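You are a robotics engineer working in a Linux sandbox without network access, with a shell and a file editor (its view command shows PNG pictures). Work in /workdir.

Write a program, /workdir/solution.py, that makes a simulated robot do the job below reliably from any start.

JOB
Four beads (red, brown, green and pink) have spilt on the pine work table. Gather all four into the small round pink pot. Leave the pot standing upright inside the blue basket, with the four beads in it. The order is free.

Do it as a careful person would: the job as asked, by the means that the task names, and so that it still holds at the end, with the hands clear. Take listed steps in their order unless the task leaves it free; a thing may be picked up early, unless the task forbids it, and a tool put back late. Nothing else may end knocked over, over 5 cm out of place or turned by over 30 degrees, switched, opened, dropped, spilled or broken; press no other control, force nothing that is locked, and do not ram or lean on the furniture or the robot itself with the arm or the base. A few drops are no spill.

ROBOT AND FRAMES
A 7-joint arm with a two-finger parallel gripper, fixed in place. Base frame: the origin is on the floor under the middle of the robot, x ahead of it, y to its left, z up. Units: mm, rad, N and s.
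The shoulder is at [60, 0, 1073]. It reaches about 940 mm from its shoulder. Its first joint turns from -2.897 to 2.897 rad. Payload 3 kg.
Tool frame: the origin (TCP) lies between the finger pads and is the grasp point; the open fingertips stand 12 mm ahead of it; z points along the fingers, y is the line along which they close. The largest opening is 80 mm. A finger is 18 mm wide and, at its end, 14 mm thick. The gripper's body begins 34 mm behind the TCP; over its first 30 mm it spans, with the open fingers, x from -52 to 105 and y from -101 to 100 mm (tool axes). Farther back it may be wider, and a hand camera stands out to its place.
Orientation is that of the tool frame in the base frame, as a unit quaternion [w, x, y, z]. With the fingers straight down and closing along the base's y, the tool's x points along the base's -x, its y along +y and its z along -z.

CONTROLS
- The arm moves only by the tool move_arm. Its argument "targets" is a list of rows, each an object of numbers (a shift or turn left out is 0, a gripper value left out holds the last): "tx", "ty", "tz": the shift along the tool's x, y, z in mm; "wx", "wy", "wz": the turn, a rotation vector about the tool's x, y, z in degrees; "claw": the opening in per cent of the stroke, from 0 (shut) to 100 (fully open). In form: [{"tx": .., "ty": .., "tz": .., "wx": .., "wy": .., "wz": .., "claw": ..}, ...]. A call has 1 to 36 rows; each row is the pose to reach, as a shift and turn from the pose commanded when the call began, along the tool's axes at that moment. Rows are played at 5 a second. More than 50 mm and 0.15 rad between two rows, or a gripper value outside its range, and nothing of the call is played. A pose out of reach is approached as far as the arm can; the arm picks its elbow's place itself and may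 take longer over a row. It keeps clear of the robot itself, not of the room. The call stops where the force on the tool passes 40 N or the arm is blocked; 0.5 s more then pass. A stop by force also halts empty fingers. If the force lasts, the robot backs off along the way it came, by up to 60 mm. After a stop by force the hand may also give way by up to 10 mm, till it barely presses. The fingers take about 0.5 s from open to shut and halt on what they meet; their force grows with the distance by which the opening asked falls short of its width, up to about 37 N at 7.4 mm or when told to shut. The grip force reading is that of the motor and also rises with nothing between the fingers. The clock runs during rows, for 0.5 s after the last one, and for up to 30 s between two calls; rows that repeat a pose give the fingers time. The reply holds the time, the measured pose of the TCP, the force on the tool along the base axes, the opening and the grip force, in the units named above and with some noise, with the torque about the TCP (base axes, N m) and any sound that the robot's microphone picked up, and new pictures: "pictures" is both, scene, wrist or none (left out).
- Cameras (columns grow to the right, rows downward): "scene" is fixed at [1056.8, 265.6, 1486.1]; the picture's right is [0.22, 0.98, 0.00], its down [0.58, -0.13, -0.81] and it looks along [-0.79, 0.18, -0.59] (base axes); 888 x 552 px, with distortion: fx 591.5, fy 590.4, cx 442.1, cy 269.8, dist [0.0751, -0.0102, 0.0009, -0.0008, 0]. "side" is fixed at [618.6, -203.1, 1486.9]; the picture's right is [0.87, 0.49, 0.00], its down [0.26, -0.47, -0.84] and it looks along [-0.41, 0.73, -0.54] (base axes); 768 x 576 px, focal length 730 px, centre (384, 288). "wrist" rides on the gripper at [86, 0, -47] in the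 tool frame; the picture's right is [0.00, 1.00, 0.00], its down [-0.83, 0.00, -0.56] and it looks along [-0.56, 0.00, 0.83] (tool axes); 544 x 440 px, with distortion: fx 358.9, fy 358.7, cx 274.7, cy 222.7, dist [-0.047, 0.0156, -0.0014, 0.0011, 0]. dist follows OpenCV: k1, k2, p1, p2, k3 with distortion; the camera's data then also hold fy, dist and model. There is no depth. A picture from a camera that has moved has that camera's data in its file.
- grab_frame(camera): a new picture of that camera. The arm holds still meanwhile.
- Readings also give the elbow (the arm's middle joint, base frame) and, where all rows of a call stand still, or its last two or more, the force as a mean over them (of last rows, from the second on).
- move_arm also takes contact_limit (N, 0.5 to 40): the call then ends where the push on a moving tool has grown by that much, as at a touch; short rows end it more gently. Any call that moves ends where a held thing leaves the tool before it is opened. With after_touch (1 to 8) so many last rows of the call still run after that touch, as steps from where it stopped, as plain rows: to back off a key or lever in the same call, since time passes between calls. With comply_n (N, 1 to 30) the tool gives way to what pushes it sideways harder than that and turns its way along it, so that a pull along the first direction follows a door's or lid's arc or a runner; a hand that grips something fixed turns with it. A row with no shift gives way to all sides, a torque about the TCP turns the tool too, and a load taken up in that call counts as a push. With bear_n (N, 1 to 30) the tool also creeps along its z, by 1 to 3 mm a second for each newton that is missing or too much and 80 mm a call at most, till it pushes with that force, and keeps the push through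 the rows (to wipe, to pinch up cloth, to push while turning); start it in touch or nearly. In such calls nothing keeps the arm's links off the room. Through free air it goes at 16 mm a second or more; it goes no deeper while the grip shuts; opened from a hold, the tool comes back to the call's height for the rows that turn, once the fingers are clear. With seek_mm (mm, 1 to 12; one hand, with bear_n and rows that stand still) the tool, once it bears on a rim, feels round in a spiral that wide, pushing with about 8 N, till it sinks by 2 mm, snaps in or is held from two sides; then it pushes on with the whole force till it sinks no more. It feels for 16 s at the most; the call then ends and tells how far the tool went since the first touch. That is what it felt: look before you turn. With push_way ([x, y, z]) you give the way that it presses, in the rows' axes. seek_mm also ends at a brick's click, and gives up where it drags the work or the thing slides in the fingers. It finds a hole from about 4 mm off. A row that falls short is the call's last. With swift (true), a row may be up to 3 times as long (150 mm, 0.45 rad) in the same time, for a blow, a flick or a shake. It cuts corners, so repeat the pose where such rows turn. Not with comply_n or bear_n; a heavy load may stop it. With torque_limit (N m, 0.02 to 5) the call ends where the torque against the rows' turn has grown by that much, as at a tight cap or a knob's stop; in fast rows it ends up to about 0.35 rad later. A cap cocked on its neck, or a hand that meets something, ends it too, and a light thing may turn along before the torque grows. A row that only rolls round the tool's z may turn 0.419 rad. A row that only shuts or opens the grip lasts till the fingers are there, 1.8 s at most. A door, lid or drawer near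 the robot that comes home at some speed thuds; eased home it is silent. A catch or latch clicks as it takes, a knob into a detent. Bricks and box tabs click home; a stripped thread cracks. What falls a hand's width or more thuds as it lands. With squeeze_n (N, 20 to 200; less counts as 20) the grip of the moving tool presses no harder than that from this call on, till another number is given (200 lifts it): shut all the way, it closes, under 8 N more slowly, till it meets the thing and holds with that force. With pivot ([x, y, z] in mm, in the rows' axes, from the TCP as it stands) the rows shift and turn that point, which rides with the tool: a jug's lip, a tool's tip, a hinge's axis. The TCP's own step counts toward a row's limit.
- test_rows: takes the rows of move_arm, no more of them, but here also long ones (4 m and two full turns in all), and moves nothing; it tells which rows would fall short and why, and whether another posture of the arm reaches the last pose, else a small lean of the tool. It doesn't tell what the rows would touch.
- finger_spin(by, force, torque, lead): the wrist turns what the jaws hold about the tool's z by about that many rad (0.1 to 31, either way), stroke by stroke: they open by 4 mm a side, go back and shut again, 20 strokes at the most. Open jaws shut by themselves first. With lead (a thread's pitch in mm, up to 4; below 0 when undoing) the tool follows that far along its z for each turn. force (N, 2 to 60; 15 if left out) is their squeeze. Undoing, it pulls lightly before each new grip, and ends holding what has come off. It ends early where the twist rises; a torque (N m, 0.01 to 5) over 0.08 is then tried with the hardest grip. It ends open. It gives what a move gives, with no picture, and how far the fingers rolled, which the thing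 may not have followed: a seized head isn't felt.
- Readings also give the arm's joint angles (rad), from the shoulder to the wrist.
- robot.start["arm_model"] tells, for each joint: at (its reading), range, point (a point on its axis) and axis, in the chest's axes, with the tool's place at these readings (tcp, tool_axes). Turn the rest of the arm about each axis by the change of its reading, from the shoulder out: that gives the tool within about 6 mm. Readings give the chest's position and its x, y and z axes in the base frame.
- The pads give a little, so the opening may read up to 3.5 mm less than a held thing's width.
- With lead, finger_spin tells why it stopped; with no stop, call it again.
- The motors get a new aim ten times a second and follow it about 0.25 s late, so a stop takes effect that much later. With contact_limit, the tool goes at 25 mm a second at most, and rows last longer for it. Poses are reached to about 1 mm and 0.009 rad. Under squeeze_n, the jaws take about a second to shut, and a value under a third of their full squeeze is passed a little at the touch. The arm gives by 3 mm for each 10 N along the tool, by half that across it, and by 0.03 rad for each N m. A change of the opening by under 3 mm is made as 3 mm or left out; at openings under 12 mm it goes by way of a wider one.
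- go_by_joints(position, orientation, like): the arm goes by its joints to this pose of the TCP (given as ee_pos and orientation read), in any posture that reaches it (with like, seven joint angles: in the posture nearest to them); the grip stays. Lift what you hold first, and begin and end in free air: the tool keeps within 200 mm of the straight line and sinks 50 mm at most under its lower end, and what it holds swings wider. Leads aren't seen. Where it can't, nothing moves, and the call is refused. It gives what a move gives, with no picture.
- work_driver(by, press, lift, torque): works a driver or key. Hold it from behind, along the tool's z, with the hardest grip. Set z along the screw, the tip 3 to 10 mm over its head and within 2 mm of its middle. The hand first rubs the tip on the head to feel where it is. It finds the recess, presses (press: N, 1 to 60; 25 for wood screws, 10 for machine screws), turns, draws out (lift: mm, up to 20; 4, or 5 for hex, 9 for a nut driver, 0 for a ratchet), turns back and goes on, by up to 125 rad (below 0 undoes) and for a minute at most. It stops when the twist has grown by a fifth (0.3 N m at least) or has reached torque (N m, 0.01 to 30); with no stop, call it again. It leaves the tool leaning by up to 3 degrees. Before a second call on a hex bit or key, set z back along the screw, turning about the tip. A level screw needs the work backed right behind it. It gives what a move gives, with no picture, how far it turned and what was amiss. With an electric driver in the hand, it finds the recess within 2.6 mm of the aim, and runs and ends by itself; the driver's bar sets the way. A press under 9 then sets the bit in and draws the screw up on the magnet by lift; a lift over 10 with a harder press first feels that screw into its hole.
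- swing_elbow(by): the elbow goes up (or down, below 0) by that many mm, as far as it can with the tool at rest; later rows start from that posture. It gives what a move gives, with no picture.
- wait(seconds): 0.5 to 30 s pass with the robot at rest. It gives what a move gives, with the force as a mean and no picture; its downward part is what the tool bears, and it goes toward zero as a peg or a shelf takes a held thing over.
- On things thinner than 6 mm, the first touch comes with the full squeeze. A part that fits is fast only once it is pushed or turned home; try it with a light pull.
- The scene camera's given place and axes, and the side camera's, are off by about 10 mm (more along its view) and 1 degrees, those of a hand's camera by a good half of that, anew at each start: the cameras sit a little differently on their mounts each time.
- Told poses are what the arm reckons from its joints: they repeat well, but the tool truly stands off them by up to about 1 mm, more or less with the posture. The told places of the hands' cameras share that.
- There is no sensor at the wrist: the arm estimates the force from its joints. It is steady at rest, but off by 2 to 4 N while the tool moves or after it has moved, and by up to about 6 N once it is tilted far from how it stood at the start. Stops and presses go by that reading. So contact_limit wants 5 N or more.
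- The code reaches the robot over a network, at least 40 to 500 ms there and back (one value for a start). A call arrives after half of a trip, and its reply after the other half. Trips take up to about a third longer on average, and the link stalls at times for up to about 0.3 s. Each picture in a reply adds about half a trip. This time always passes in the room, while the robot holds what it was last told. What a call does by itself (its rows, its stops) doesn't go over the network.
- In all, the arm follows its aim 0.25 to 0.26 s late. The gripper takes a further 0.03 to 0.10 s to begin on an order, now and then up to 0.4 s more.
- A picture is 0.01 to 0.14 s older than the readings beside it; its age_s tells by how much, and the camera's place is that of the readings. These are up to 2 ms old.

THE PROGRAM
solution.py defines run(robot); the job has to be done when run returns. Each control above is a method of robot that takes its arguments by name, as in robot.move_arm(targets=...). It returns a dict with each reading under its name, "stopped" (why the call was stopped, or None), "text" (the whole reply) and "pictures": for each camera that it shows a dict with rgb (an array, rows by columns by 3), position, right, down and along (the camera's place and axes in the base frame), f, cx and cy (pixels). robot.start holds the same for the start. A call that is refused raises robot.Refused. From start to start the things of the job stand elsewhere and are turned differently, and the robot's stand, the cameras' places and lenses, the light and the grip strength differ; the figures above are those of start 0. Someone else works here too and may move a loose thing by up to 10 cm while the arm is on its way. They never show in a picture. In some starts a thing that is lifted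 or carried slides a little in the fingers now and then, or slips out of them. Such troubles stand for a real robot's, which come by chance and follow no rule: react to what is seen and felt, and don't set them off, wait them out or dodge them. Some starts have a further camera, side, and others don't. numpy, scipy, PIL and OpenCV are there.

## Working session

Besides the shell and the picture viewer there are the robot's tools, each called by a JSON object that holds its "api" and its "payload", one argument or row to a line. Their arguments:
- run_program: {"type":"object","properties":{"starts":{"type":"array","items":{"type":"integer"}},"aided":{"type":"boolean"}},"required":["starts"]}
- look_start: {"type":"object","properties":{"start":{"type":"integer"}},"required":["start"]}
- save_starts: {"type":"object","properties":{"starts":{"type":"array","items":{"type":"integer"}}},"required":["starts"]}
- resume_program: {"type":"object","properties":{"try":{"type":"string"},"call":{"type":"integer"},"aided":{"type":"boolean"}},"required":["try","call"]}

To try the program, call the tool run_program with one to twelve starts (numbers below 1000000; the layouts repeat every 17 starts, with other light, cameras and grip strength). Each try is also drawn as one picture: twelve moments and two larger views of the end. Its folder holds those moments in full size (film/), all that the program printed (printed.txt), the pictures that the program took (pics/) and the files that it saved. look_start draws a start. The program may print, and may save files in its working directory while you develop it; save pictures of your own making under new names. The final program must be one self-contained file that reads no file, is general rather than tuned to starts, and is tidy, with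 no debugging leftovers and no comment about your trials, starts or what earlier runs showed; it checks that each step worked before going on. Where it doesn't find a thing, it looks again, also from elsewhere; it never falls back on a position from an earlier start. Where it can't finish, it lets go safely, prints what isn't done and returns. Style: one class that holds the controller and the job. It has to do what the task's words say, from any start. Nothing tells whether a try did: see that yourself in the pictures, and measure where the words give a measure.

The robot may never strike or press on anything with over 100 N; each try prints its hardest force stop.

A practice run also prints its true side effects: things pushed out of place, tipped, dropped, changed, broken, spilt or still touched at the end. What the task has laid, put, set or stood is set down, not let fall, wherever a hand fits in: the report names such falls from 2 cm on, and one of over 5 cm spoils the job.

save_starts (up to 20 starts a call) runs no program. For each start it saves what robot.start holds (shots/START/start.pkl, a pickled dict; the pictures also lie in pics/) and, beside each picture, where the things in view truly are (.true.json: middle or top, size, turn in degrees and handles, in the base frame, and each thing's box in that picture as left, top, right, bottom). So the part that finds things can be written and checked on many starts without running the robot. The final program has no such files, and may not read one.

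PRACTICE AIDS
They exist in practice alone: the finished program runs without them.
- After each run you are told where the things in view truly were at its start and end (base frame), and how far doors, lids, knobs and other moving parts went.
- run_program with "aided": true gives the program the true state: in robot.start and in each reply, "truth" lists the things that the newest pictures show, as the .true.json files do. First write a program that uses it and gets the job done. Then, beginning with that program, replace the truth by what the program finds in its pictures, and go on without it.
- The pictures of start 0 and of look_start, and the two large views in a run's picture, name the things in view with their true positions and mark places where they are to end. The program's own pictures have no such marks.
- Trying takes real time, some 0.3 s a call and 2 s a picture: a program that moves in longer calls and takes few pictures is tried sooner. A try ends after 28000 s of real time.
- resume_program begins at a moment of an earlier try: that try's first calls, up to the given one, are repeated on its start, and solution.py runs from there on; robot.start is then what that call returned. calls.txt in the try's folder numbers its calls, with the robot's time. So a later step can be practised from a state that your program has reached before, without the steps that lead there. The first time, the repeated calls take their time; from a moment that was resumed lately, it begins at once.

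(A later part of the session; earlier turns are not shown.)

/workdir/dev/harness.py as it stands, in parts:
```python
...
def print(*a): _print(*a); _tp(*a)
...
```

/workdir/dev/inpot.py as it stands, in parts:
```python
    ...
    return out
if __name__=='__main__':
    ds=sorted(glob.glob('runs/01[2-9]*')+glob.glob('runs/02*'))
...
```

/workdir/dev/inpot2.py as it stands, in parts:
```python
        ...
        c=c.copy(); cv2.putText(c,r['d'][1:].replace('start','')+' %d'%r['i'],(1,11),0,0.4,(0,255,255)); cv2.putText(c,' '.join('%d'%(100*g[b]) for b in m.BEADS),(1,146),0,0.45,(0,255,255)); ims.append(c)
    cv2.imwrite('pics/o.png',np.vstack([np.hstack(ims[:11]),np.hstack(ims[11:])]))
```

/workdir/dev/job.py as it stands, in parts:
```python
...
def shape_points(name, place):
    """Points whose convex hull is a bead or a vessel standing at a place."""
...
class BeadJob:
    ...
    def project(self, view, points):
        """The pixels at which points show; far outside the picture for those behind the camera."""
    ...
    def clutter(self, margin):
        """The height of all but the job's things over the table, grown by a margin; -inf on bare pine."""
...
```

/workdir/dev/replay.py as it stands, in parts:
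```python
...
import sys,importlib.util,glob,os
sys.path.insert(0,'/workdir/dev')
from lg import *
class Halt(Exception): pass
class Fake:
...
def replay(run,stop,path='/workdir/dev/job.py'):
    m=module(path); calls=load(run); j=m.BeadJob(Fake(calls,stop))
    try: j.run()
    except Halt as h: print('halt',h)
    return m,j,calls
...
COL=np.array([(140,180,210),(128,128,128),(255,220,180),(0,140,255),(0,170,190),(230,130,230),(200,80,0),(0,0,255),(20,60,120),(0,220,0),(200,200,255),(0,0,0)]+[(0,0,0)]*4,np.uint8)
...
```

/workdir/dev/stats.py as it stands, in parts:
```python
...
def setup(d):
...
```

```bash
cd /workdir; grep -v "in pot" runs/018_start23/trace.txt | cut -c1-260 | head -40; python3 dev/lg.py 18_23 118 150 | cut -c1-140 | grep -v grab_frame
```

```text
  calibrate 757.03 [ 2.7 -3.6 -1.1  0.7  0.3 -0.1] {'pot': array([562.9, 372. ]), 'red': array([673.7, 459.8]), 'brown': array([359.4, 362.4]), 'green': array([327.7, 500. ]), 'pink': array([458.8, 493.7])}
  calibrate 760.38 [ 3.1 -2.8 -3.6  0.7  0.3 -0. ] {'pot': array([562.5, 371.9]), 'red': array([673.1, 459. ]), 'brown': array([359.4, 362.1]), 'green': array([327.5, 499.8]), 'pink': array([458.8, 493.2])}
  calibrate 760.24 [ 3.4 -3.1 -3.7  0.7  0.3 -0.1] {'pot': array([562.6, 371.9]), 'red': array([673.2, 459.2]), 'brown': array([359.4, 362.1]), 'green': array([327.6, 499.8]), 'pink': array([458.7, 493.2])}
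  [25] surveyed 9 [181.2 902.3 760.2 -30.8]
  [39 t=105.1] take red [ 671.6  458.   774.1 -150.1   -0.1    0.1] 17.7 [672.3 457.9 760.2   0. ]
  [45] let_go [ 570.4  375.9  784.1 -149.7    0.1   12.1]
  [57 t=138.3] take brown [ 360.1  361.   774.2 -140.1   -0.     0.3] 18.2 [360.1 361.4 760.2   0. ]
  [64] let_go [558.3 364.6 783.5  60.3   0.1  12. ]
  [76 t=177.0] take green [328.4 499.8 774.6  70.   -0.1   0.2] 18.2 [328.4 499.3 760.2   0. ]
  [82] let_go [555.1 384.6 794.1 119.9   0.4   5.8]
Setback: the pink bead is not under the hand.
  [92] let_go [459.  493.3 816.5 140.1   0.   -0.1]
  [104 t=231.4] take pink [550.5 470.4 774.5 130.3  -0.   -0.3] 17.9 [550.8 470.4 760.2   0. ]
  [110] let_go [574.8 364.9 795.7 150.2  -0.1  -0.1]
  basket [180.5 898.6 760.2 -31.4] -> [180.5 898.6 760.2 -31.4]
  [128 t=278.1] take pot [570.8 414.  793.3 170.4   5.3  20.1] 4.4 [561.7 374.3 760.2   0. ]
Setback: no pose in reach fits.
  [133] let_go [570.4 413.7 793.5 170.4   5.3  20.1]
  basket [180.1 898.8 760.2 -31.7] -> [180.1 898.8 760.2 -31.7]
  [151 t=324.1] take pot [530.1 351.8 790.5 120.   -4.9  20.2] 4.7 [564.5 374.  760.2   0. ]
Setback: no pose in reach fits.
  [156] let_go [530.2 412.3 790.4 119.7  -4.8  20.1]
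  basket [180.2 898.3 760.2 148.8] -> [180.2 898.3 760.2 148.8]
  [173 t=370.0] take pot [529.  415.3 790.4 110.3  -5.   20. ] 4.4 [565.7 432.1 760.2   0. ]
Setback: no pose in reach fits.
  [178] let_go [528.5 415.3 790.5 110.4  -5.1  20.4]
  basket [180.4 898.4 760.2 148.6] -> [180.4 898.4 760.2 148.6]
  [196 t=419.3] take pot [529.6 413.1 789.8 110.2  -4.8  20. ] 4.7 [566.7 428.4 760.2   0. ]
Setback: no pose in reach fits.
  [201] let_go [529.2 413.9 789.8 110.2  -4.8  20. ]
  basket [179.9 898.5 760.2 -31.3] -> [179.9 898.5 760.2 -31.3]
  [219 t=468.9] take pot [530.6 411.1 790.5 109.8  -5.2  19.9] 4.7 [567.5 427.4 760.2   0. ]
Setback: no pose in reach fits.
  [224] let_go [530.3 411.  790.8 109.8  -5.1  19.8]
  [228] let_go [558.1 460.7 900.8 106.2  -0.2  30.3]
Not done: the pot is not set down in the basket.
cpu 52
119 move_arm 13 {} 261.3 [435.9 622.4 987.7] [-131.4   -0.4   30.4] w 22.1 gf 0.1 F [-2.7  0.3 -0.5] 
120 move_arm 13 {} 264.6 [531.4 357.3 902.4] [-153.4    0.3   29.5] w 22.1 gf 0.0 F [-2.3 -1.   0.9] 
122 test_rows every row is in reach
123 move_arm 3 {} 267.3 [531.3 357.4 902.3] [-153.4    0.3   29.5] w 14.0 gf 0.0 F [-2.3 -0.9  0.8] 
124 move_arm 15 {} 271.0 [571.  414.  843.5] [169.9   4.8  20.5] w 14.0 gf 0.1 F [-1.2 -0.9  0.4] 
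126 move_arm 12 {'contact_limit': 8} 274.7 [570.7 414.3 798.3] [169.9   4.9  19.8] w 14.0 gf 0.1 F [-0.3 -0.7  1.3] 
127 move_arm 6 {'contact_limit': 8} 276.6 [570.8 414.  793.4] [169.8   5.3  20.2] w 14.0 gf 0.0 F [-1.  -0.6  1.1] 
128 move_arm 3 {} 278.1 [570.8 414.  793.3] [170.4   5.3  20.1] w 4.4 gf 26.1 F [-0.8 -1.   1.3] 
129 test_rows every row is in reach
130 move_arm 6 {} 281.3 [570.9 414.1 808.1] [170.4   5.3  20.1] w 4.4 gf 26.2 F [-0.9 -0.5  0.7] 
131 move_arm 3 {'contact_limit': 8} 282.6 [570.9 414.  808. ] [170.4   5.3  20.1] w 4.4 gf 26.2 F [-0.9 -0.6  0.5] 
132 move_arm 14 {'contact_limit': 8} 286.1 [570.4 413.7 793.6] [170.4   5.3  20.1] w 4.4 gf 26.9 F [-1.  -0.4  1.1] 
133 move_arm 3 {} 287.7 [570.4 413.7 793.5] [170.4   5.3  20.1] w 14.3 gf 0.1 F [-1.  -0.3  1.4] 
134 move_arm 11 {} 290.6 [570.6 413.1 910.6] [170.4   5.3  20.1] w 14.3 gf 0.0 F [-1.3  0.4  0. ] 
135 move_arm 10 {} 293.3 [526.7 374.2 901.1] [-179.6    0.1   29.9] w 14.3 gf 0.1 F [-0.4 -2.2  0.4] 
137 move_arm 13 {} 297.4 [406.4 660.7 999.8] [-140.8    0.3   30. ] w 14.3 gf 0.0 F [-1.7 -1.9 -0.1] 
138 move_arm 13 {} 300.7 [ 173.4  866.3 1076.9] [-107.9   -0.1   30.2] w 14.3 gf 0.1 F [-2.4 -0.6 -0.2] 
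142 move_arm 13 {} 306.6 [437.5 623.  987.8] [-131.7   -0.6   30.1] w 14.3 gf 0.0 F [-2.5 -1.5  0.3] 
143 move_arm 13 {} 309.9 [534.8 357.5 903.4] [-153.4    0.2   30. ] w 14.3 gf 0.0 F [-1.  -0.4 -0.2] 
145 test_rows every row is in reach
146 move_arm 3 {} 312.3 [534.8 357.5 903.4] [-153.4    0.2   29.9] w 14.3 gf 0.0 F [-1.  -0.6 -0.1] 
147 move_arm 22 {} 317.4 [530.4 351.1 840.2] [120.2  -5.5  20.3] w 14.3 gf 0.0 F [-0.9 -0.3  1.2] 
149 move_arm 11 {'contact_limit': 8} 320.9 [530.3 352.  794.9] [119.7  -4.9  19.8] w 14.3 gf 0.1 F [-1.6 -1.2  0.6] 
150 move_arm 5 {'contact_limit': 8} 322.6 [529.9 352.  790.4] [120.2  -4.8  19.9] w 14.3 gf 0.0 F [-1.5 -1.8  1.5] 
```

View /workdir/pics/sheet.png

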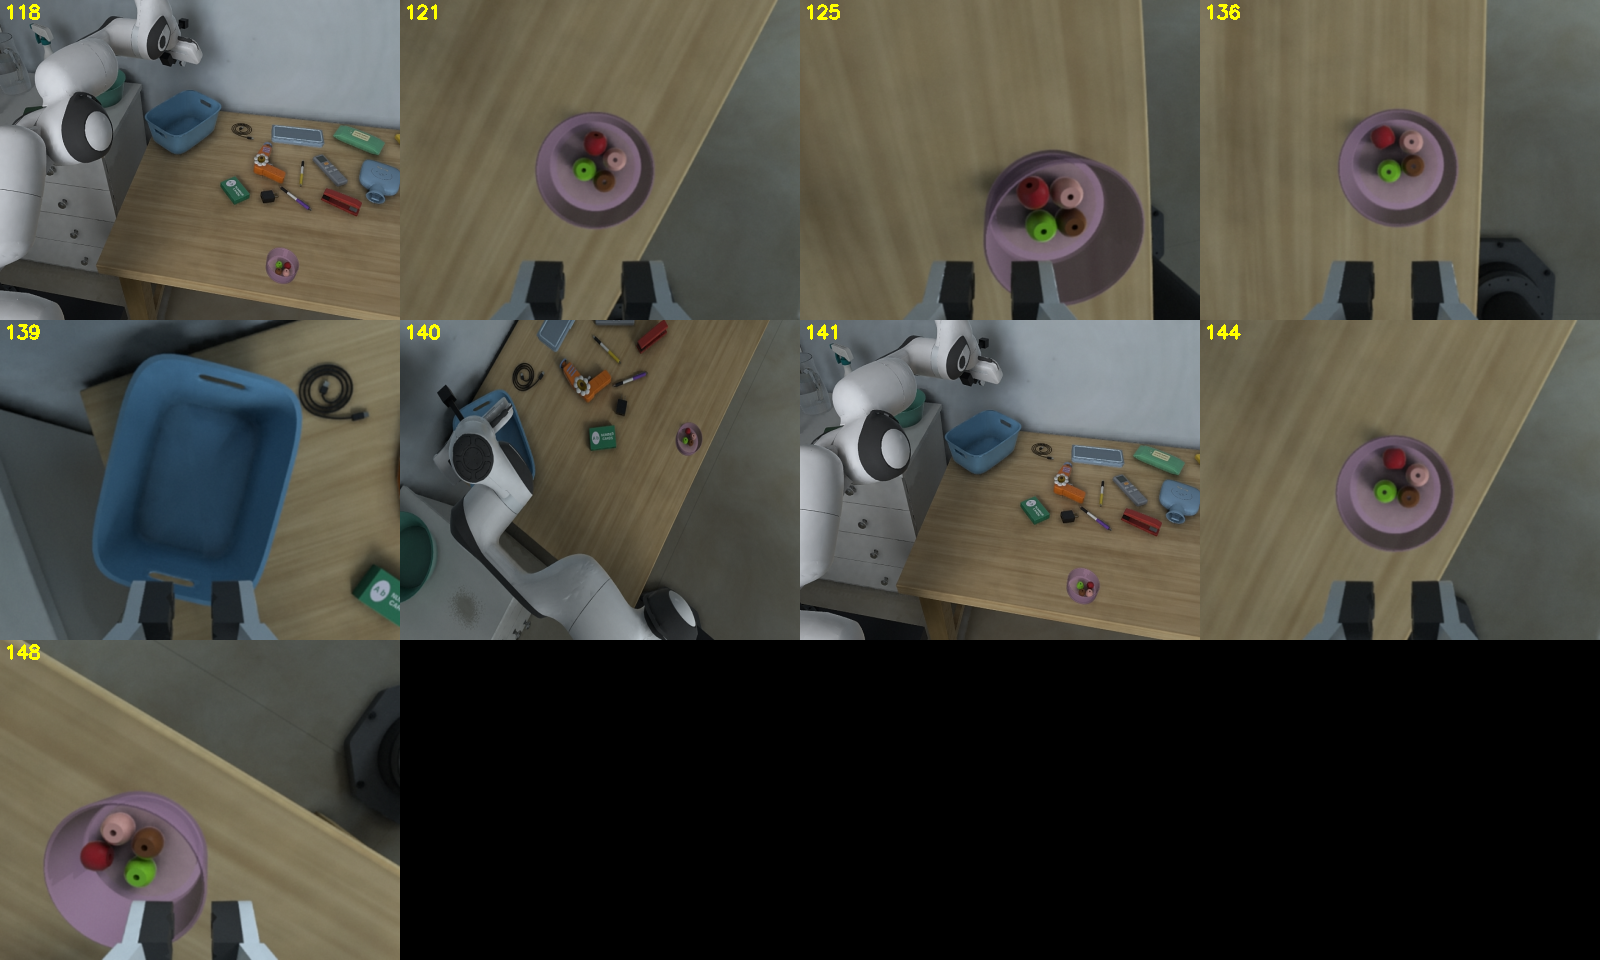

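```bash
cd /workdir; cat > dev/t3.py <<'E'
import sys; sys.path.insert(0,'/workdir/dev')
from replay import *
def mapim(m,j,path):
    h=j.clutter(0.0)-j.table_z; im=np.zeros((740,740,3),np.uint8); im[j.edge_room>0]=(90,140,170); im[j.open_air]//=2
    k=h>0; im[k]=cv2.applyColorMap(np.clip(h*2,0,255).astype(np.uint8),cv2.COLORMAP_JET)[k]
    for n,p in j.places.items():
        pts=m.shape_points(n,p)[:,:2]; 
        for part in (np.split(pts,2) if n in m.VESSELS else [pts]):
            cv2.polylines(im,[cv2.convexHull(((part-j.cells[0,0])/m.CELL*16).astype(np.int32))],True,(255,255,255),1,cv2.LINE_AA,4)
    im=im[::-1][:400,270:]; cv2.imwrite(path,cv2.resize(im,None,fx=2.5,fy=2.5,interpolation=cv2.INTER_NEAREST))
if __name__=='__main__':
    m,j,calls=replay('18_23',117)
    mapim(m,j,'pics/o.png')
    pickle.dump({k:v for k,v in j.__dict__.items() if k not in('robot','views')},open('dev/state23.pkl','wb'))
E
python3 dev/t3.py
```

```text
Setback: the pink bead is not under the hand.
Setback: stop.
Setback: stop.
Setback: stop.
Setback: stop.
Setback: stop.
Setback: stop.
Setback: stop.
Setback: stop.
Setback: stop.
Setback: stop.
Setback: stop.
Setback: stop.
Setback: stop.
Setback: stop.
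Setback: stop.
Setback: stop.
Setback: stop.
Setback: stop.
Setback: stop.
Setback: stop.
Setback: stop.
Setback: stop.
Setback: stop.
Setback: stop.
Setback: stop.
Setback: stop.
Setback: stop.
Setback: stop.
Setback: stop.
Setback: stop.
Setback: stop.
Setback: stop.
Setback: stop.
Setback: stop.
Setback: stop.
Setback: stop.
Setback: stop.
Setback: stop.
Setback: stop.
Setback: stop.
Setback: stop.
Setback: stop.
Setback: stop.
Setback: stop.
Setback: stop.
Setback: stop.
Setback: stop.
Setback: stop.
Setback: stop.
Setback: stop.
Setback: stop.
Setback: stop.
Setback: stop.
Setback: stop.
Setback: stop.
Not done: the pot is not set down in the basket.
```

View /workdir/pics/o.png

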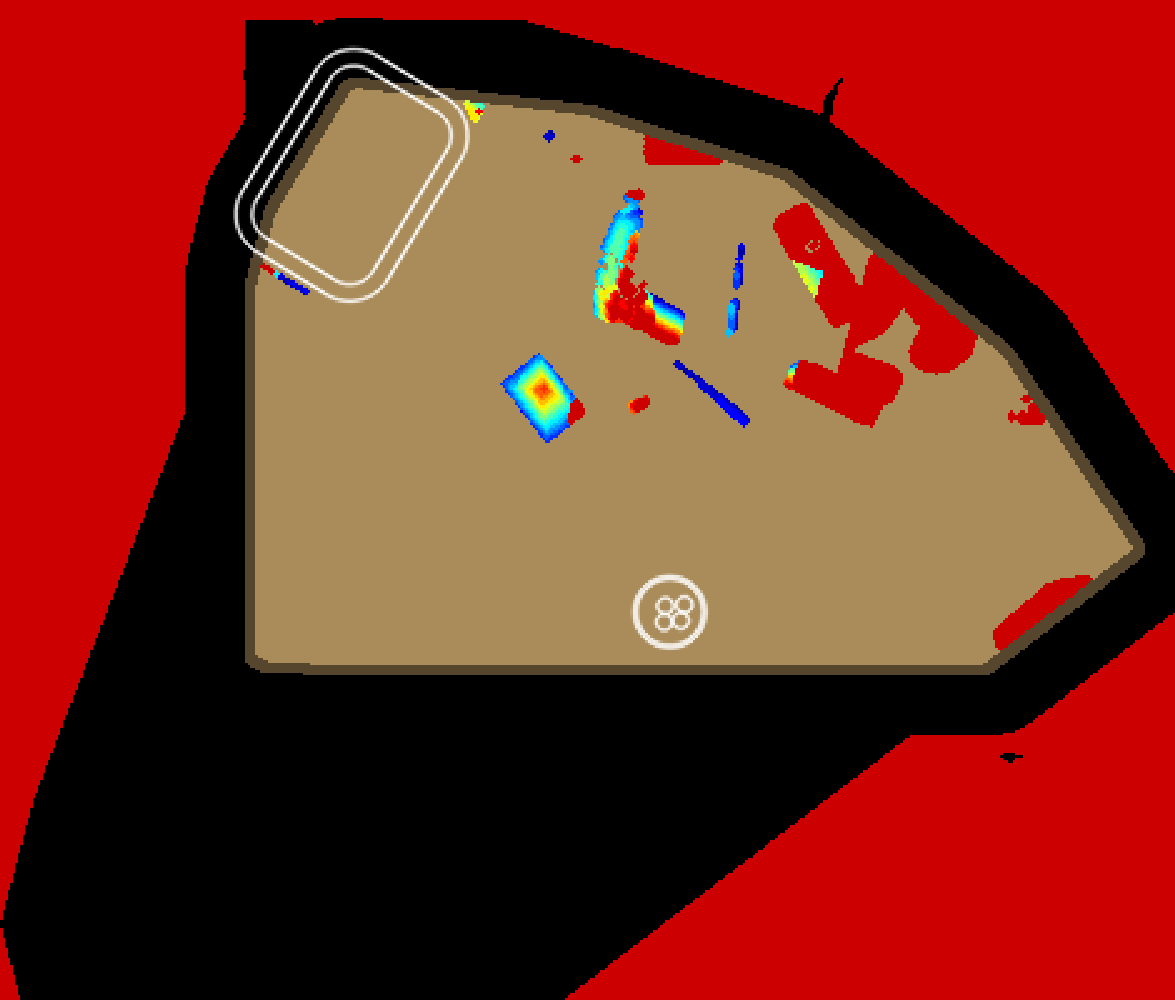

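```bash
cd /workdir; sed -i 's/class Halt(Exception)/class Halt(BaseException)/' dev/replay.py; cat > dev/t2.py <<'E'
import sys; sys.path.insert(0,'/workdir/dev')
from stats import *
m,j,calls,tr,views,n=setup('runs/018_start23')
rows=[]
for p in ((528,623,771),(130,785,760)):
    ims=[]
    for i,v in views.items():
        x,y=j.project(v,np.array(p,float)).astype(int)
        if 50<x<494 and 50<y<390 and v['open'][y,x] and len(ims)<10:
            a=v['rgb'][y-50:y+50,x-50:x+50,::-1]; b=COL[v['labels']].copy(); b[v['bare']]=255; b[v['clean']]=(200,255,200); b=b[y-50:y+50,x-50:x+50]
            im=cv2.resize(np.vstack([a,b]),None,fx=1.6,fy=1.6); cv2.putText(im,str(i),(2,12),0,0.5,(0,255,255)); ims.append(im)
    while len(ims)<10: ims.append(ims[0]*0)
    rows.append(np.hstack(ims))
cv2.imwrite('pics/o.png',np.vstack(rows)); print(j.pine)
E
python3 dev/t2.py
```

```text
[ 0.1 -0.3  4.6]
```

View /workdir/pics/o.png

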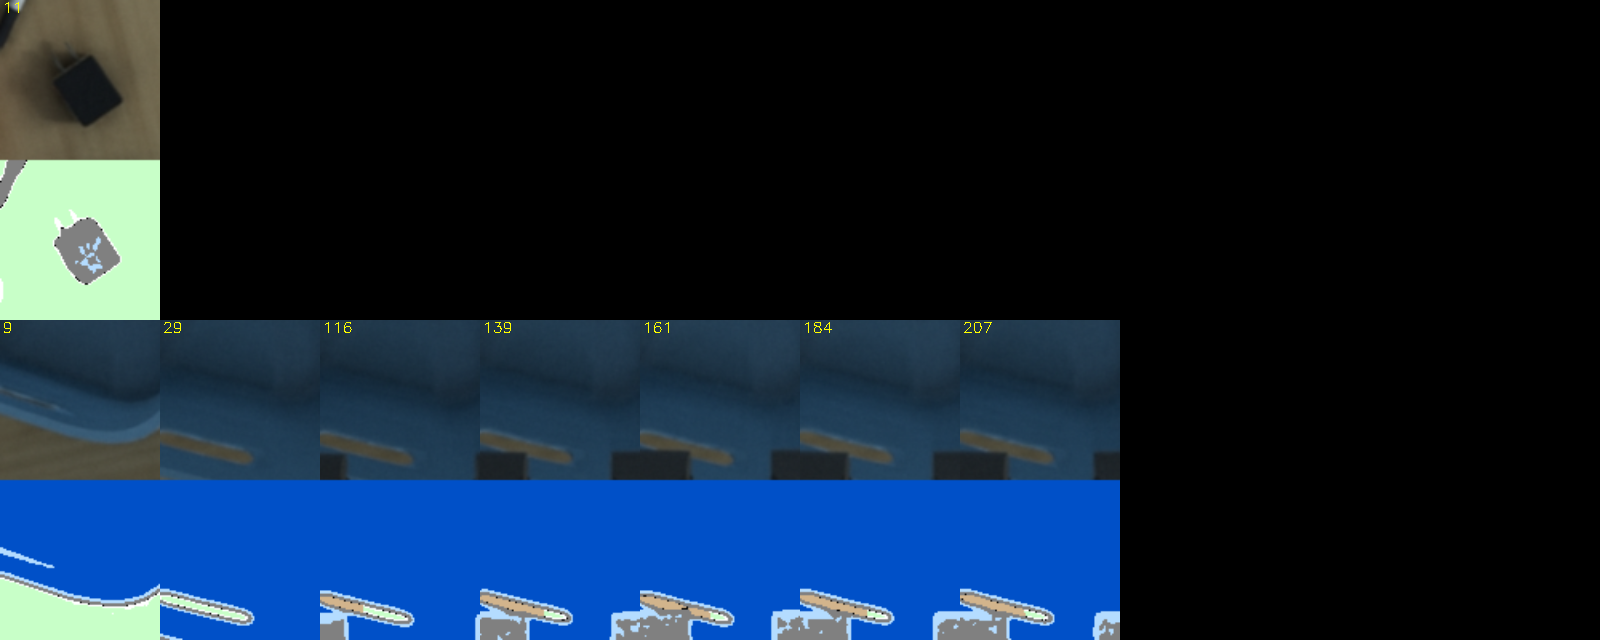

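```bash
cd /workdir && wc -l dev/job.py && sed -n 1,420p dev/job.py
```

```text
1139 dev/job.py
"""Gather four spilt beads into the pink pot and stand the pot in the blue basket.

Lengths are in mm and angles in degrees. A tool pose is (x, y, z, yaw, roll, pitch): with no roll
and pitch the fingers point down; roll leans them along the closing line, pitch raises the camera.
A thing's place is (x, y, z of its foot, yaw). A step that fails raises RuntimeError.
"""
from itertools import product

import cv2
import numpy as np
from scipy.optimize import least_squares
from scipy.spatial.transform import Rotation

# Colours as (log red/green, log blue/green) less those of the pine; shadows hardly change them.
PALETTE = {
    "pine": (0.0, 0.0), "grey": (-0.15, 0.28), "pale blue": (-0.33, 0.42), "orange": (0.5, -0.65),
    "ochre": (0.05, -0.55), "pot": (0.09, 0.36), "basket": (-0.55, 0.52), "red": (1.0, 0.33),
    "brown": (0.32, -0.16), "green": (-0.53, -0.98), "pink": (0.18, 0.21),
}
LABEL = {name: index for index, name in enumerate(PALETTE)}
BEADS = ("red", "brown", "green", "pink")
BEAD_RADIUS, BEAD_HEIGHT = 9.5, 16.0

# Vessels: a rim with rounded corners, and walls that draw in by `taper` toward the foot.
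VESSELS = {
    "pot": dict(half=(43.0, 43.0), corner=43.0, height=40.0, taper=3.5, wall=3.2, floor=4.0),
    "basket": dict(half=(102.0, 138.0), corner=53.0, height=105.0, taper=20.0, wall=8.0, floor=4.0),
}

USUAL_TABLE_HEIGHT = 750.0       # a first guess; the height is measured
CELL, MAP_CELLS = 3.0, 740       # the map of the table, centred on the shoulder
LEVELS = np.arange(1.0, 116.0, 6.0)
UPPER_ARM, FOREARM, FOREARM_SKEW = 326.6, 392.8, 12.1
WRIST_BACK, WRIST_ASIDE, WRIST_NEAREST, WRIST_REACH, WRIST_BEND = 207.0, 88.0, 260.0, 710.0, 27.0
TWIST_RANGE = (-190.0, 100.0)    # the hand's turn against the arm that the last joint allows
CAMERA_PLACE, CAMERA_AXIS = np.array([86.0, 0.0, -47.0]), np.array([-0.562, 0.0, 0.827])
FULL_OPENING, BEAD_OPENING, RELEASE_OPENING, POT_OPENING, BASKET_OPENING = 80.0, 30.0, 22.5, 14.0, 30.0
POT_PITCH = 20.0                 # keeps the camera over the basket's rim
MARGINS = (-6.0, -3.0, 0.0, 1.5, 3.0, 5.0, 8.0, 12.0, 16.0)
UP = np.array([0.0, 0.0, 1.0, 0.0, 0.0, 0.0])


def wrap(angle, low=-180.0, turn=360.0):
    return (angle - low) % turn + low


def heading(angle):
    return np.stack([np.cos(np.radians(angle)), np.sin(np.radians(angle))], -1)


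def spin(xy, angle):
    """Points of the plane, turned about its origin."""
    cos, sin = heading(angle)
    return np.asarray(xy) @ np.array([[cos, sin], [-sin, cos]])


def tool_axes(poses):
    return Rotation.from_euler("ZXY", np.asarray(poses)[..., 3:] + (0, 0, 180), degrees=True).as_matrix()


def to_base(poses, points):
    """Points that ride with the tool, in the base frame, for one pose or many."""
    return points @ np.swapaxes(tool_axes(poses), -1, -2) + np.asarray(poses)[..., None, :3]


def box_points(low, high, step):
    """Points on the faces of a box."""
    ticks = [np.linspace(a, b, int(np.ceil((b - a) / step)) + 1) for a, b in zip(low, high)]
    points = np.array(list(product(*ticks)))
    return points[((points == low) | (points == high)).any(1)]


def finger_points(opening):
    """Points on the two fingers, which bend outward behind their pads."""
    points = box_points((-9, 0, -34), (9, 14.5, 12), 4.0)
    points[:, 1] += opening / 2 + np.interp(points[:, 2], (-21, -6), (11, 0))
    return np.array([points, points * (1, -1, 1)])


BODY = np.vstack([
    box_points((-20, -102, -64), (20, 102, -34), 7.0), box_points((-20, -102, -135), (20, 102, -64), 14.0),
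    box_points((-52, -17, -82), (-28, 17, -44), 8.0), box_points((75, -14, -85), (112, 14, -48), 9.0),
    box_points((30, -6, -98), (75, 6, -70), 12.0), box_points((-46, -46, -200), (46, 46, -105), 23.0),
])
BEAD_SHAPE = np.vstack([np.column_stack([radius * heading(np.arange(0, 360, 20)), np.full(18, height)])
                        for radius, height in ((5, 0), (8.6, 4), (9.5, 8), (8.6, 12), (5, 16))])


def hand_points(*openings):
    return np.vstack([BODY] + [finger_points(opening).reshape(-1, 3) for opening in openings])


def shape_points(name, place):
    """Points whose convex hull is a bead or a vessel standing at a place."""
    points = BEAD_SHAPE
    if name in VESSELS:
        vessel, ways = VESSELS[name], heading(np.arange(2.5, 360, 5))
        rim = np.sign(ways) * (np.array(vessel["half"]) - vessel["corner"]) + vessel["corner"] * ways
        points = np.vstack([np.column_stack([rim, np.full(len(rim), vessel["height"])]),
                            np.column_stack([rim - vessel["taper"] * ways, np.zeros(len(rim))])])
    return np.column_stack([spin(points[:, :2], place[3]), points[:, 2]]) + place[:3]


def rim_distance(name, place, xy):
    """How far points lie outside a vessel's rim, seen from above (below 0 inside it)."""
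    vessel = VESSELS[name]
    over = np.abs(spin(xy - place[:2], -place[3])) - vessel["half"] + vessel["corner"]
    return np.linalg.norm(np.maximum(over, 0), axis=-1) + np.minimum(over.max(-1), 0) - vessel["corner"]


def vessel_skyline(name, place, xy, margin):
    """How low a point may come down at xy and still keep the margin from a vessel's wall."""
    vessel, outside = VESSELS[name], rim_distance(name, place, xy)
    inside = -outside - vessel["wall"] - margin
    wall = np.maximum(vessel["height"] * (1 - inside / vessel["taper"]), vessel["floor"])
    top = place[2] + np.where(inside < 0, vessel["height"] + margin, wall)
    return np.where(outside > margin, -np.inf, top)


def wall_slope(name):
    return np.degrees(np.arctan2(VESSELS[name]["taper"], VESSELS[name]["height"]))


def disc(radius):
    return cv2.getStructuringElement(cv2.MORPH_ELLIPSE, (2 * radius + 1, 2 * radius + 1))


def filled(shape, outline):
    """A mask of the convex hull of some pixels."""
    mask = np.zeros(shape, np.uint8)
    corners = np.round(np.clip(outline, -4000, 4000) * 16).astype(np.int32)
    return cv2.fillConvexPoly(mask, cv2.convexHull(corners), 1, shift=4) > 0


def blobs(mask, least_area):
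    """The outlines of a mask's patches, without specks and thin fringes."""
    mask = cv2.morphologyEx(mask.astype(np.uint8), cv2.MORPH_OPEN, disc(2))
    outlines, _ = cv2.findContours(mask, cv2.RETR_EXTERNAL, cv2.CHAIN_APPROX_NONE)
    return [outline[:, 0] for outline in outlines if cv2.contourArea(outline) >= least_area]


def pine_colour(tones):
    """The colour of the table in some pictures: the yellowest large cluster of bright pixels."""
    pixels = np.vstack([tone[::4, ::4].reshape(-1, 3) for tone in tones])
    pixels = pixels[pixels[:, 2] > np.percentile(pixels[:, 2], 30)]
    warmth = pixels[:, 0] - pixels[:, 1]
    low, high = np.percentile(warmth, (85, 95))
    colour = np.median(pixels[(warmth >= low) & (warmth <= high)], 0)
    for _ in range(5):
        colour = np.median(pixels[np.linalg.norm(pixels[:, :2] - colour[:2], axis=1) < 0.07], 0)
    return colour


def classify(tone, pine):
    """The palette's nearest colour for each pixel, or -1 where none is near."""
    colours = np.array(list(PALETTE.values()), np.float32)
    gaps = np.linalg.norm(tone[..., None, :2] - pine[:2] - colours, axis=-1)
    nearest = gaps.argmin(-1)
    return np.where(gaps.min(-1) < 0.15 + 0.3 * np.linalg.norm(colours, axis=1)[nearest], nearest, -1)


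class BeadJob:
    """The controller: what it knows of the table, how it moves the arm, and the job itself."""

    def __init__(self, robot):
        self.robot = robot
        start = robot.start
        self.shoulder = start["chest position"] + np.array(start["arm_model"]["point"][0]) @ start["chest axes"]
        self.read(start)
        self.mount = np.zeros(6)         # the hand camera's true place and turn against the told ones
        self.table_z = USUAL_TABLE_HEIGHT
        self.pine = None                 # the table's colour in the hand camera
        self.fixed_pine = {}             # and in each fixed camera
        self.views = []                  # the hand camera's views from high up
        self.view = None                 # its latest view
        ticks = (np.arange(MAP_CELLS) - MAP_CELLS / 2) * CELL
        self.cells = np.stack(np.meshgrid(ticks, ticks), -1) + self.shoulder[:2]
        self.table_corners = None        # the cells (column, row) at the corners of the table's outline
        self.edge_room = None            # each cell's distance from the table's edge, below 0 off it
        self.open_air = None             # the cells on and off the table's edge where nothing stands
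        self.solid = np.ones((len(LEVELS), MAP_CELLS, MAP_CELLS), bool)
        self.skylines = {}               # the height of the clutter for each margin, until the map changes
        self.places = {}                 # where the beads, the pot and the basket were last seen
        self.handled = set()             # the things that have been in the hand
        self.fallen = set()              # those of them that left it last by slipping out
        self.potted = set()              # the beads that lie in the pot
        self.pot_shifted = False         # whether the beads may lie otherwise in the pot than was seen
        self.basket_home = None          # where the basket stood before it was drawn nearer
        self.held = None                 # the held thing's name
        self.load = None                 # its points in the tool frame
        self.taken_at = None             # the pose at which it was taken
        self.failed = []                 # poses at which a grip or a descent failed

    # ---------------------------------------------------------------- moving

    def read(self, reply):
        w, x, y, z = reply["orientation"]
        yaw, roll, pitch = Rotation.from_quat([x, y, z, w]).as_euler("ZXY", degrees=True)
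        self.pose = np.array([*reply["ee_pos"], yaw, roll, wrap(pitch - 180)])
        self.width = reply["gripper_width"]

    def polar(self, poses):
        """Poses as (radius, azimuth, z, twist, roll, pitch) about the shoulder."""
        out = np.array(poses, float)
        away = out[..., :2] - self.shoulder[:2]
        out[..., 0] = np.linalg.norm(away, axis=-1)
        out[..., 1] = np.degrees(np.arctan2(away[..., 1], away[..., 0]))
        out[..., 3] = wrap(out[..., 1] - out[..., 3], -225.0)
        return out

    def cartesian(self, polar):
        out = np.array(polar, float)
        out[..., 3] = out[..., 1] - out[..., 3]
        out[..., :2] = self.shoulder[:2] + out[..., :1] * heading(out[..., 1])
        return out

    def wrist(self, poses):
        """The way from the shoulder to the wrist joint: along the fingers, and across them."""
        along = tool_axes(poses)[..., 2]
        away = np.asarray(poses)[..., :3] - WRIST_BACK * along - self.shoulder
        axial = (away * along).sum(-1)
        return axial, np.sqrt((away ** 2).sum(-1) - axial ** 2) - WRIST_ASIDE

    def stretch(self, poses):
        return np.hypot(*self.wrist(poses))

    def bend(self, poses):
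        """How far the hand is bent back against the forearm."""
        axial, across = self.wrist(poses)
        span = np.hypot(axial, across)
        corner = np.arccos(np.clip((FOREARM ** 2 + span ** 2 - UPPER_ARM ** 2) / (2 * FOREARM * span), -1, 1))
        return np.degrees(corner - np.arctan2(across, axial)) + FOREARM_SKEW

    def reachable(self, poses):
        twist = self.polar(poses)[..., 3]
        return ((self.stretch(poses) <= WRIST_REACH) & (self.bend(poses) <= WRIST_BEND)
                & (twist >= TWIST_RANGE[0]) & (twist <= TWIST_RANGE[1]))

    def drawn_in(self, poses):
        """The poses, each moved toward the shoulder as far as it takes to reach it."""
        polar = self.polar(poses)
        for _ in range(6):
            polar[..., 0] -= np.maximum(self.stretch(self.cartesian(polar)) - WRIST_REACH, 0)
        return self.cartesian(polar)

    def rows(self, poses):
        """Poses as shifts and turns of the tool from where it stands."""
        axes, rows, last = tool_axes(self.pose), [], np.zeros(3)
        for pose in poses:
            turn = Rotation.from_matrix(axes.T @ tool_axes(pose)).as_rotvec(degrees=True)
            if np.linalg.norm(turn - last) > 180:
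                turn *= 1 - 360 / np.linalg.norm(turn)
            values = [*((pose[:3] - self.pose[:3]) @ axes), *turn]
            rows.append({key: float(value) for key, value in zip(("tx", "ty", "tz", "wx", "wy", "wz"), values)})
            last = turn
        return rows

    def play(self, waypoints, step, turn=7.0, **options):
        """Go straight from waypoint to waypoint; tells whether nothing stopped the arm."""
        poses = [self.pose]
        for waypoint in waypoints:
            last = poses[-1]
            change = np.concatenate([waypoint[:3] - last[:3], wrap(waypoint[3:] - last[3:])])
            count = int(max(np.linalg.norm(change[:3]) / step, np.abs(change[3:]).sum() / turn)) + 1
            poses += [last + change * (k + 1) / count for k in range(count)]
        poses = poses[1:] + poses[-1:]
        for batch in np.array_split(poses, (len(poses) + 23) // 24):
            reply = self.robot.move_arm(targets=self.rows(batch), **options)
            self.read(reply)
            if self.held and self.width < 1.0:
                name, self.held = self.held, None
                self.fallen.add(name)
                self.places[name] = np.array([*self.pose[:2], self.table_z, self.places[name][3]])
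                raise RuntimeError(f"the {self.title(name)} slipped out of the fingers")
            if reply["stopped"] or np.linalg.norm(self.pose[:3] - batch[-1][:3]) > 8:
                return False
        return True

    def grip(self, opening):
        self.read(self.robot.move_arm(targets=[{"claw": 100 * opening / FULL_OPENING}] * 3))

    def arc(self, goal, count=None):
        """Poses from here to the goal on a curve round the shoulder."""
        start, end = self.polar(self.pose), self.polar(goal)
        change = np.abs(end - start)
        length = np.hypot(change[0], np.radians(change[1]) * max(start[0], end[0]))
        count = count or int(max(length / 18, (change[1] + change[3:].sum()) / 6)) + 2
        return self.drawn_in(self.cartesian(np.linspace(start, end, count)))

    def moving_points(self):
        return np.vstack([hand_points(self.width), self.load]) if self.held else hand_points(self.width)

    def raised(self, pose, margin, over_table=0.0):
        """The pose, lifted as far as it takes to keep the hand and its load clear."""
        return pose + max(self.lowest(pose[None], self.moving_points(), margin, over_table)[0] - pose[2], 0) * UP

    def travel(self, goal):
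        """Go to a pose over whatever is on the way, a load slowly and low; tells whether the arm got there."""
        path, points = self.arc(goal), self.moving_points()
        if self.held:
            floor = self.lowest(path, points, 18.0 if self.held == "pot" else 7.0, over_table=14.0)
        else:
            floor = np.maximum(self.lowest(path, points, 25.0, over_table=35.0), path[:, 2])
        apart = np.abs(np.arange(len(path))[:, None] - np.arange(len(path)))
        path[:, 2] = (floor - 25.0 * np.maximum(apart - 1, 0)).max(1)
        path = self.drawn_in(path)
        if self.held:
            arrived = self.play([path[0], *path, path[-1], goal], 20.0)
        else:
            arrived = self.play([path[0], *path[:-1:2], path[-1], path[-1], goal], 45.0)
        if not arrived:
            self.failed.append(goal)
        return arrived

    def hover(self, pose, height):
        """Go to stand over a pose, higher than asked if something is in the way there."""
        if not self.travel(self.raised(pose + height * UP, 5.0)):
            raise RuntimeError("the arm did not get to where it was sent")

    def descend(self, goal, slow):
        """Come down to a pose, feeling for a touch, and creep over the last `slow` mm."""
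        goal = np.array(goal)
        return (self.play([goal + max(self.pose[2] - goal[2], slow) * UP, goal + slow * UP], 5.0, contact_limit=8)
                and self.play([goal], 1.2, contact_limit=8))

    def rise(self, by):
        if not self.play([self.drawn_in(self.pose + by * UP)], 12.0):
            raise RuntimeError("the hand could not rise")

    def choose(self, poses, scores):
        """The best of the poses that the arm can come down to from above."""
        scores = np.where(self.reachable(poses), scores, -np.inf)
        scores -= 0.004 * np.abs(self.polar(poses)[:, 3] - self.polar(self.pose)[3])
        for bad in self.failed:
            near = np.linalg.norm(poses[:, :2] - bad[:2], axis=1) < 12
            scores -= 8.0 * (near & (np.abs(wrap(poses[:, 3] - bad[3])) < 25))
        for _ in range(15):
            best = scores.argmax()
            if scores[best] == -np.inf:
                break
            path = [*self.arc(poses[best] + 60 * UP, 24)[1:], poses[best]]
            if "would fall short" not in self.robot.test_rows(targets=self.rows(path))["text"]:
                return best
            scores[np.abs(wrap(poses[:, 3:] - poses[best, 3:])).max(1) < 8] = -np.inf
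        raise RuntimeError("no pose in reach fits")

    # ---------------------------------------------------------------- cameras

    def hand_parts(self):
        """Convex sets of points for what hides part of the hand camera's picture."""
        fingers = finger_points(self.width)
        fingers = fingers[:, np.argsort(fingers[0, :, 2])]
        parts = [part for finger in fingers for part in np.array_split(finger, 6)]
        if self.held:
            parts += [self.load, box_points((-9, -10, -34), (9, 10, 12), 50.0)]
        return [to_base(self.pose, part) for part in parts]

    def make_view(self, picture, on_hand):
        light = np.log(cv2.GaussianBlur(picture["rgb"].astype(np.float32), (0, 0), 1.0) + 4)
        return dict(
            tone=np.dstack([light[..., 0] - light[..., 1], light[..., 2] - light[..., 1], light.mean(-1)]),
            position=np.array(picture["position"]),
            axes=np.column_stack([picture["right"], picture["down"], picture["along"]]),
            lens=np.array([[picture["f"], 0, picture["cx"]],
                           [0, picture.get("fy", picture["f"]), picture["cy"]], [0, 0, 1]]),
            dist=np.array(picture.get("dist", np.zeros(5)), float),
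            hand=self.hand_parts() if on_hand else [])

    def camera(self, view):
        if not view["hand"]:
            return view["position"], view["axes"]
        turn = Rotation.from_rotvec(self.mount[3:], degrees=True).as_matrix()
        return view["position"] + view["axes"] @ self.mount[:3], view["axes"] @ turn

    def project(self, view, points):
        """The pixels at which points show; far outside the picture for those behind the camera."""
        position, axes = self.camera(view)
        local = (np.asarray(points) - position) @ axes
        flat = local[..., :2] / np.maximum(local[..., 2:], 1.0)
        x, y = flat[..., 0], flat[..., 1]
        k1, k2, p1, p2, k3 = view["dist"]
        square = np.minimum(x * x + y * y, 2.0)
        gain = 1 + square * (k1 + square * (k2 + square * k3))
        skew = 2 * np.clip(p1 * y + p2 * x, -0.02, 0.02)
        bent = flat * (gain + skew)[..., None] + square[..., None] * (p2, p1)
        return bent * np.diag(view["lens"])[:2] + view["lens"][:2, 2]

    def locate(self, view, pixel, z):
        """The point at a height that shows at a pixel."""
        position, axes = self.camera(view)
        flat = cv2.undistortPoints(np.array([[pixel]], float), view["lens"], view["dist"])[0, 0]
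        ray = axes @ (*flat, 1.0)
        return position + ray * (z - position[2]) / min(ray[2], -0.05)

    def label(self, view, pine):
        """Add to a view its pixels' colours, and which of them neither the hand nor the border hides."""
        shape = view["tone"].shape[:2]
        hidden = np.ones(shape, np.uint8)
        hidden[3:-3, 3:-3] = 0
        hand = np.zeros(shape, np.uint8)
        for part in view["hand"]:
            hand |= filled(shape, self.project(view, part))
        view["open"] = (hidden | cv2.dilate(hand, disc(12))) == 0
        view["labels"] = classify(view["tone"], pine)
        view["bare"] = (view["labels"] == LABEL["pine"]) & (view["tone"][..., 2] > pine[2] - 1.6) & view["open"]
        view["clean"] = view["bare"] & (np.linalg.norm(view["tone"][..., :2] - pine[:2], axis=-1) < 0.085)
        return view

    def sample(self, view, mask, xy, z):
        """A mask's values where the points at xy and height z show; False outside the picture."""
        pixels = np.rint(self.project(view, np.column_stack([xy, np.full(len(xy), z)])))
        column, row = np.clip(pixels, 0, np.array(mask.shape[::-1]) - 1).astype(int).T
        return (mask & view["open"])[row, column]

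    def shoot(self):
        return self.make_view(self.robot.grab_frame(camera="wrist")["pictures"]["wrist"], True)

    def aim(self, target, distance, twists=range(-170, 91, 26), pitch=30.0):
        """Point the hand camera at a spot as well as the arm can, turning the hand no more than need be."""
        azimuth = self.polar([*target[:2], 0, 0, 0, 0])[1]
```

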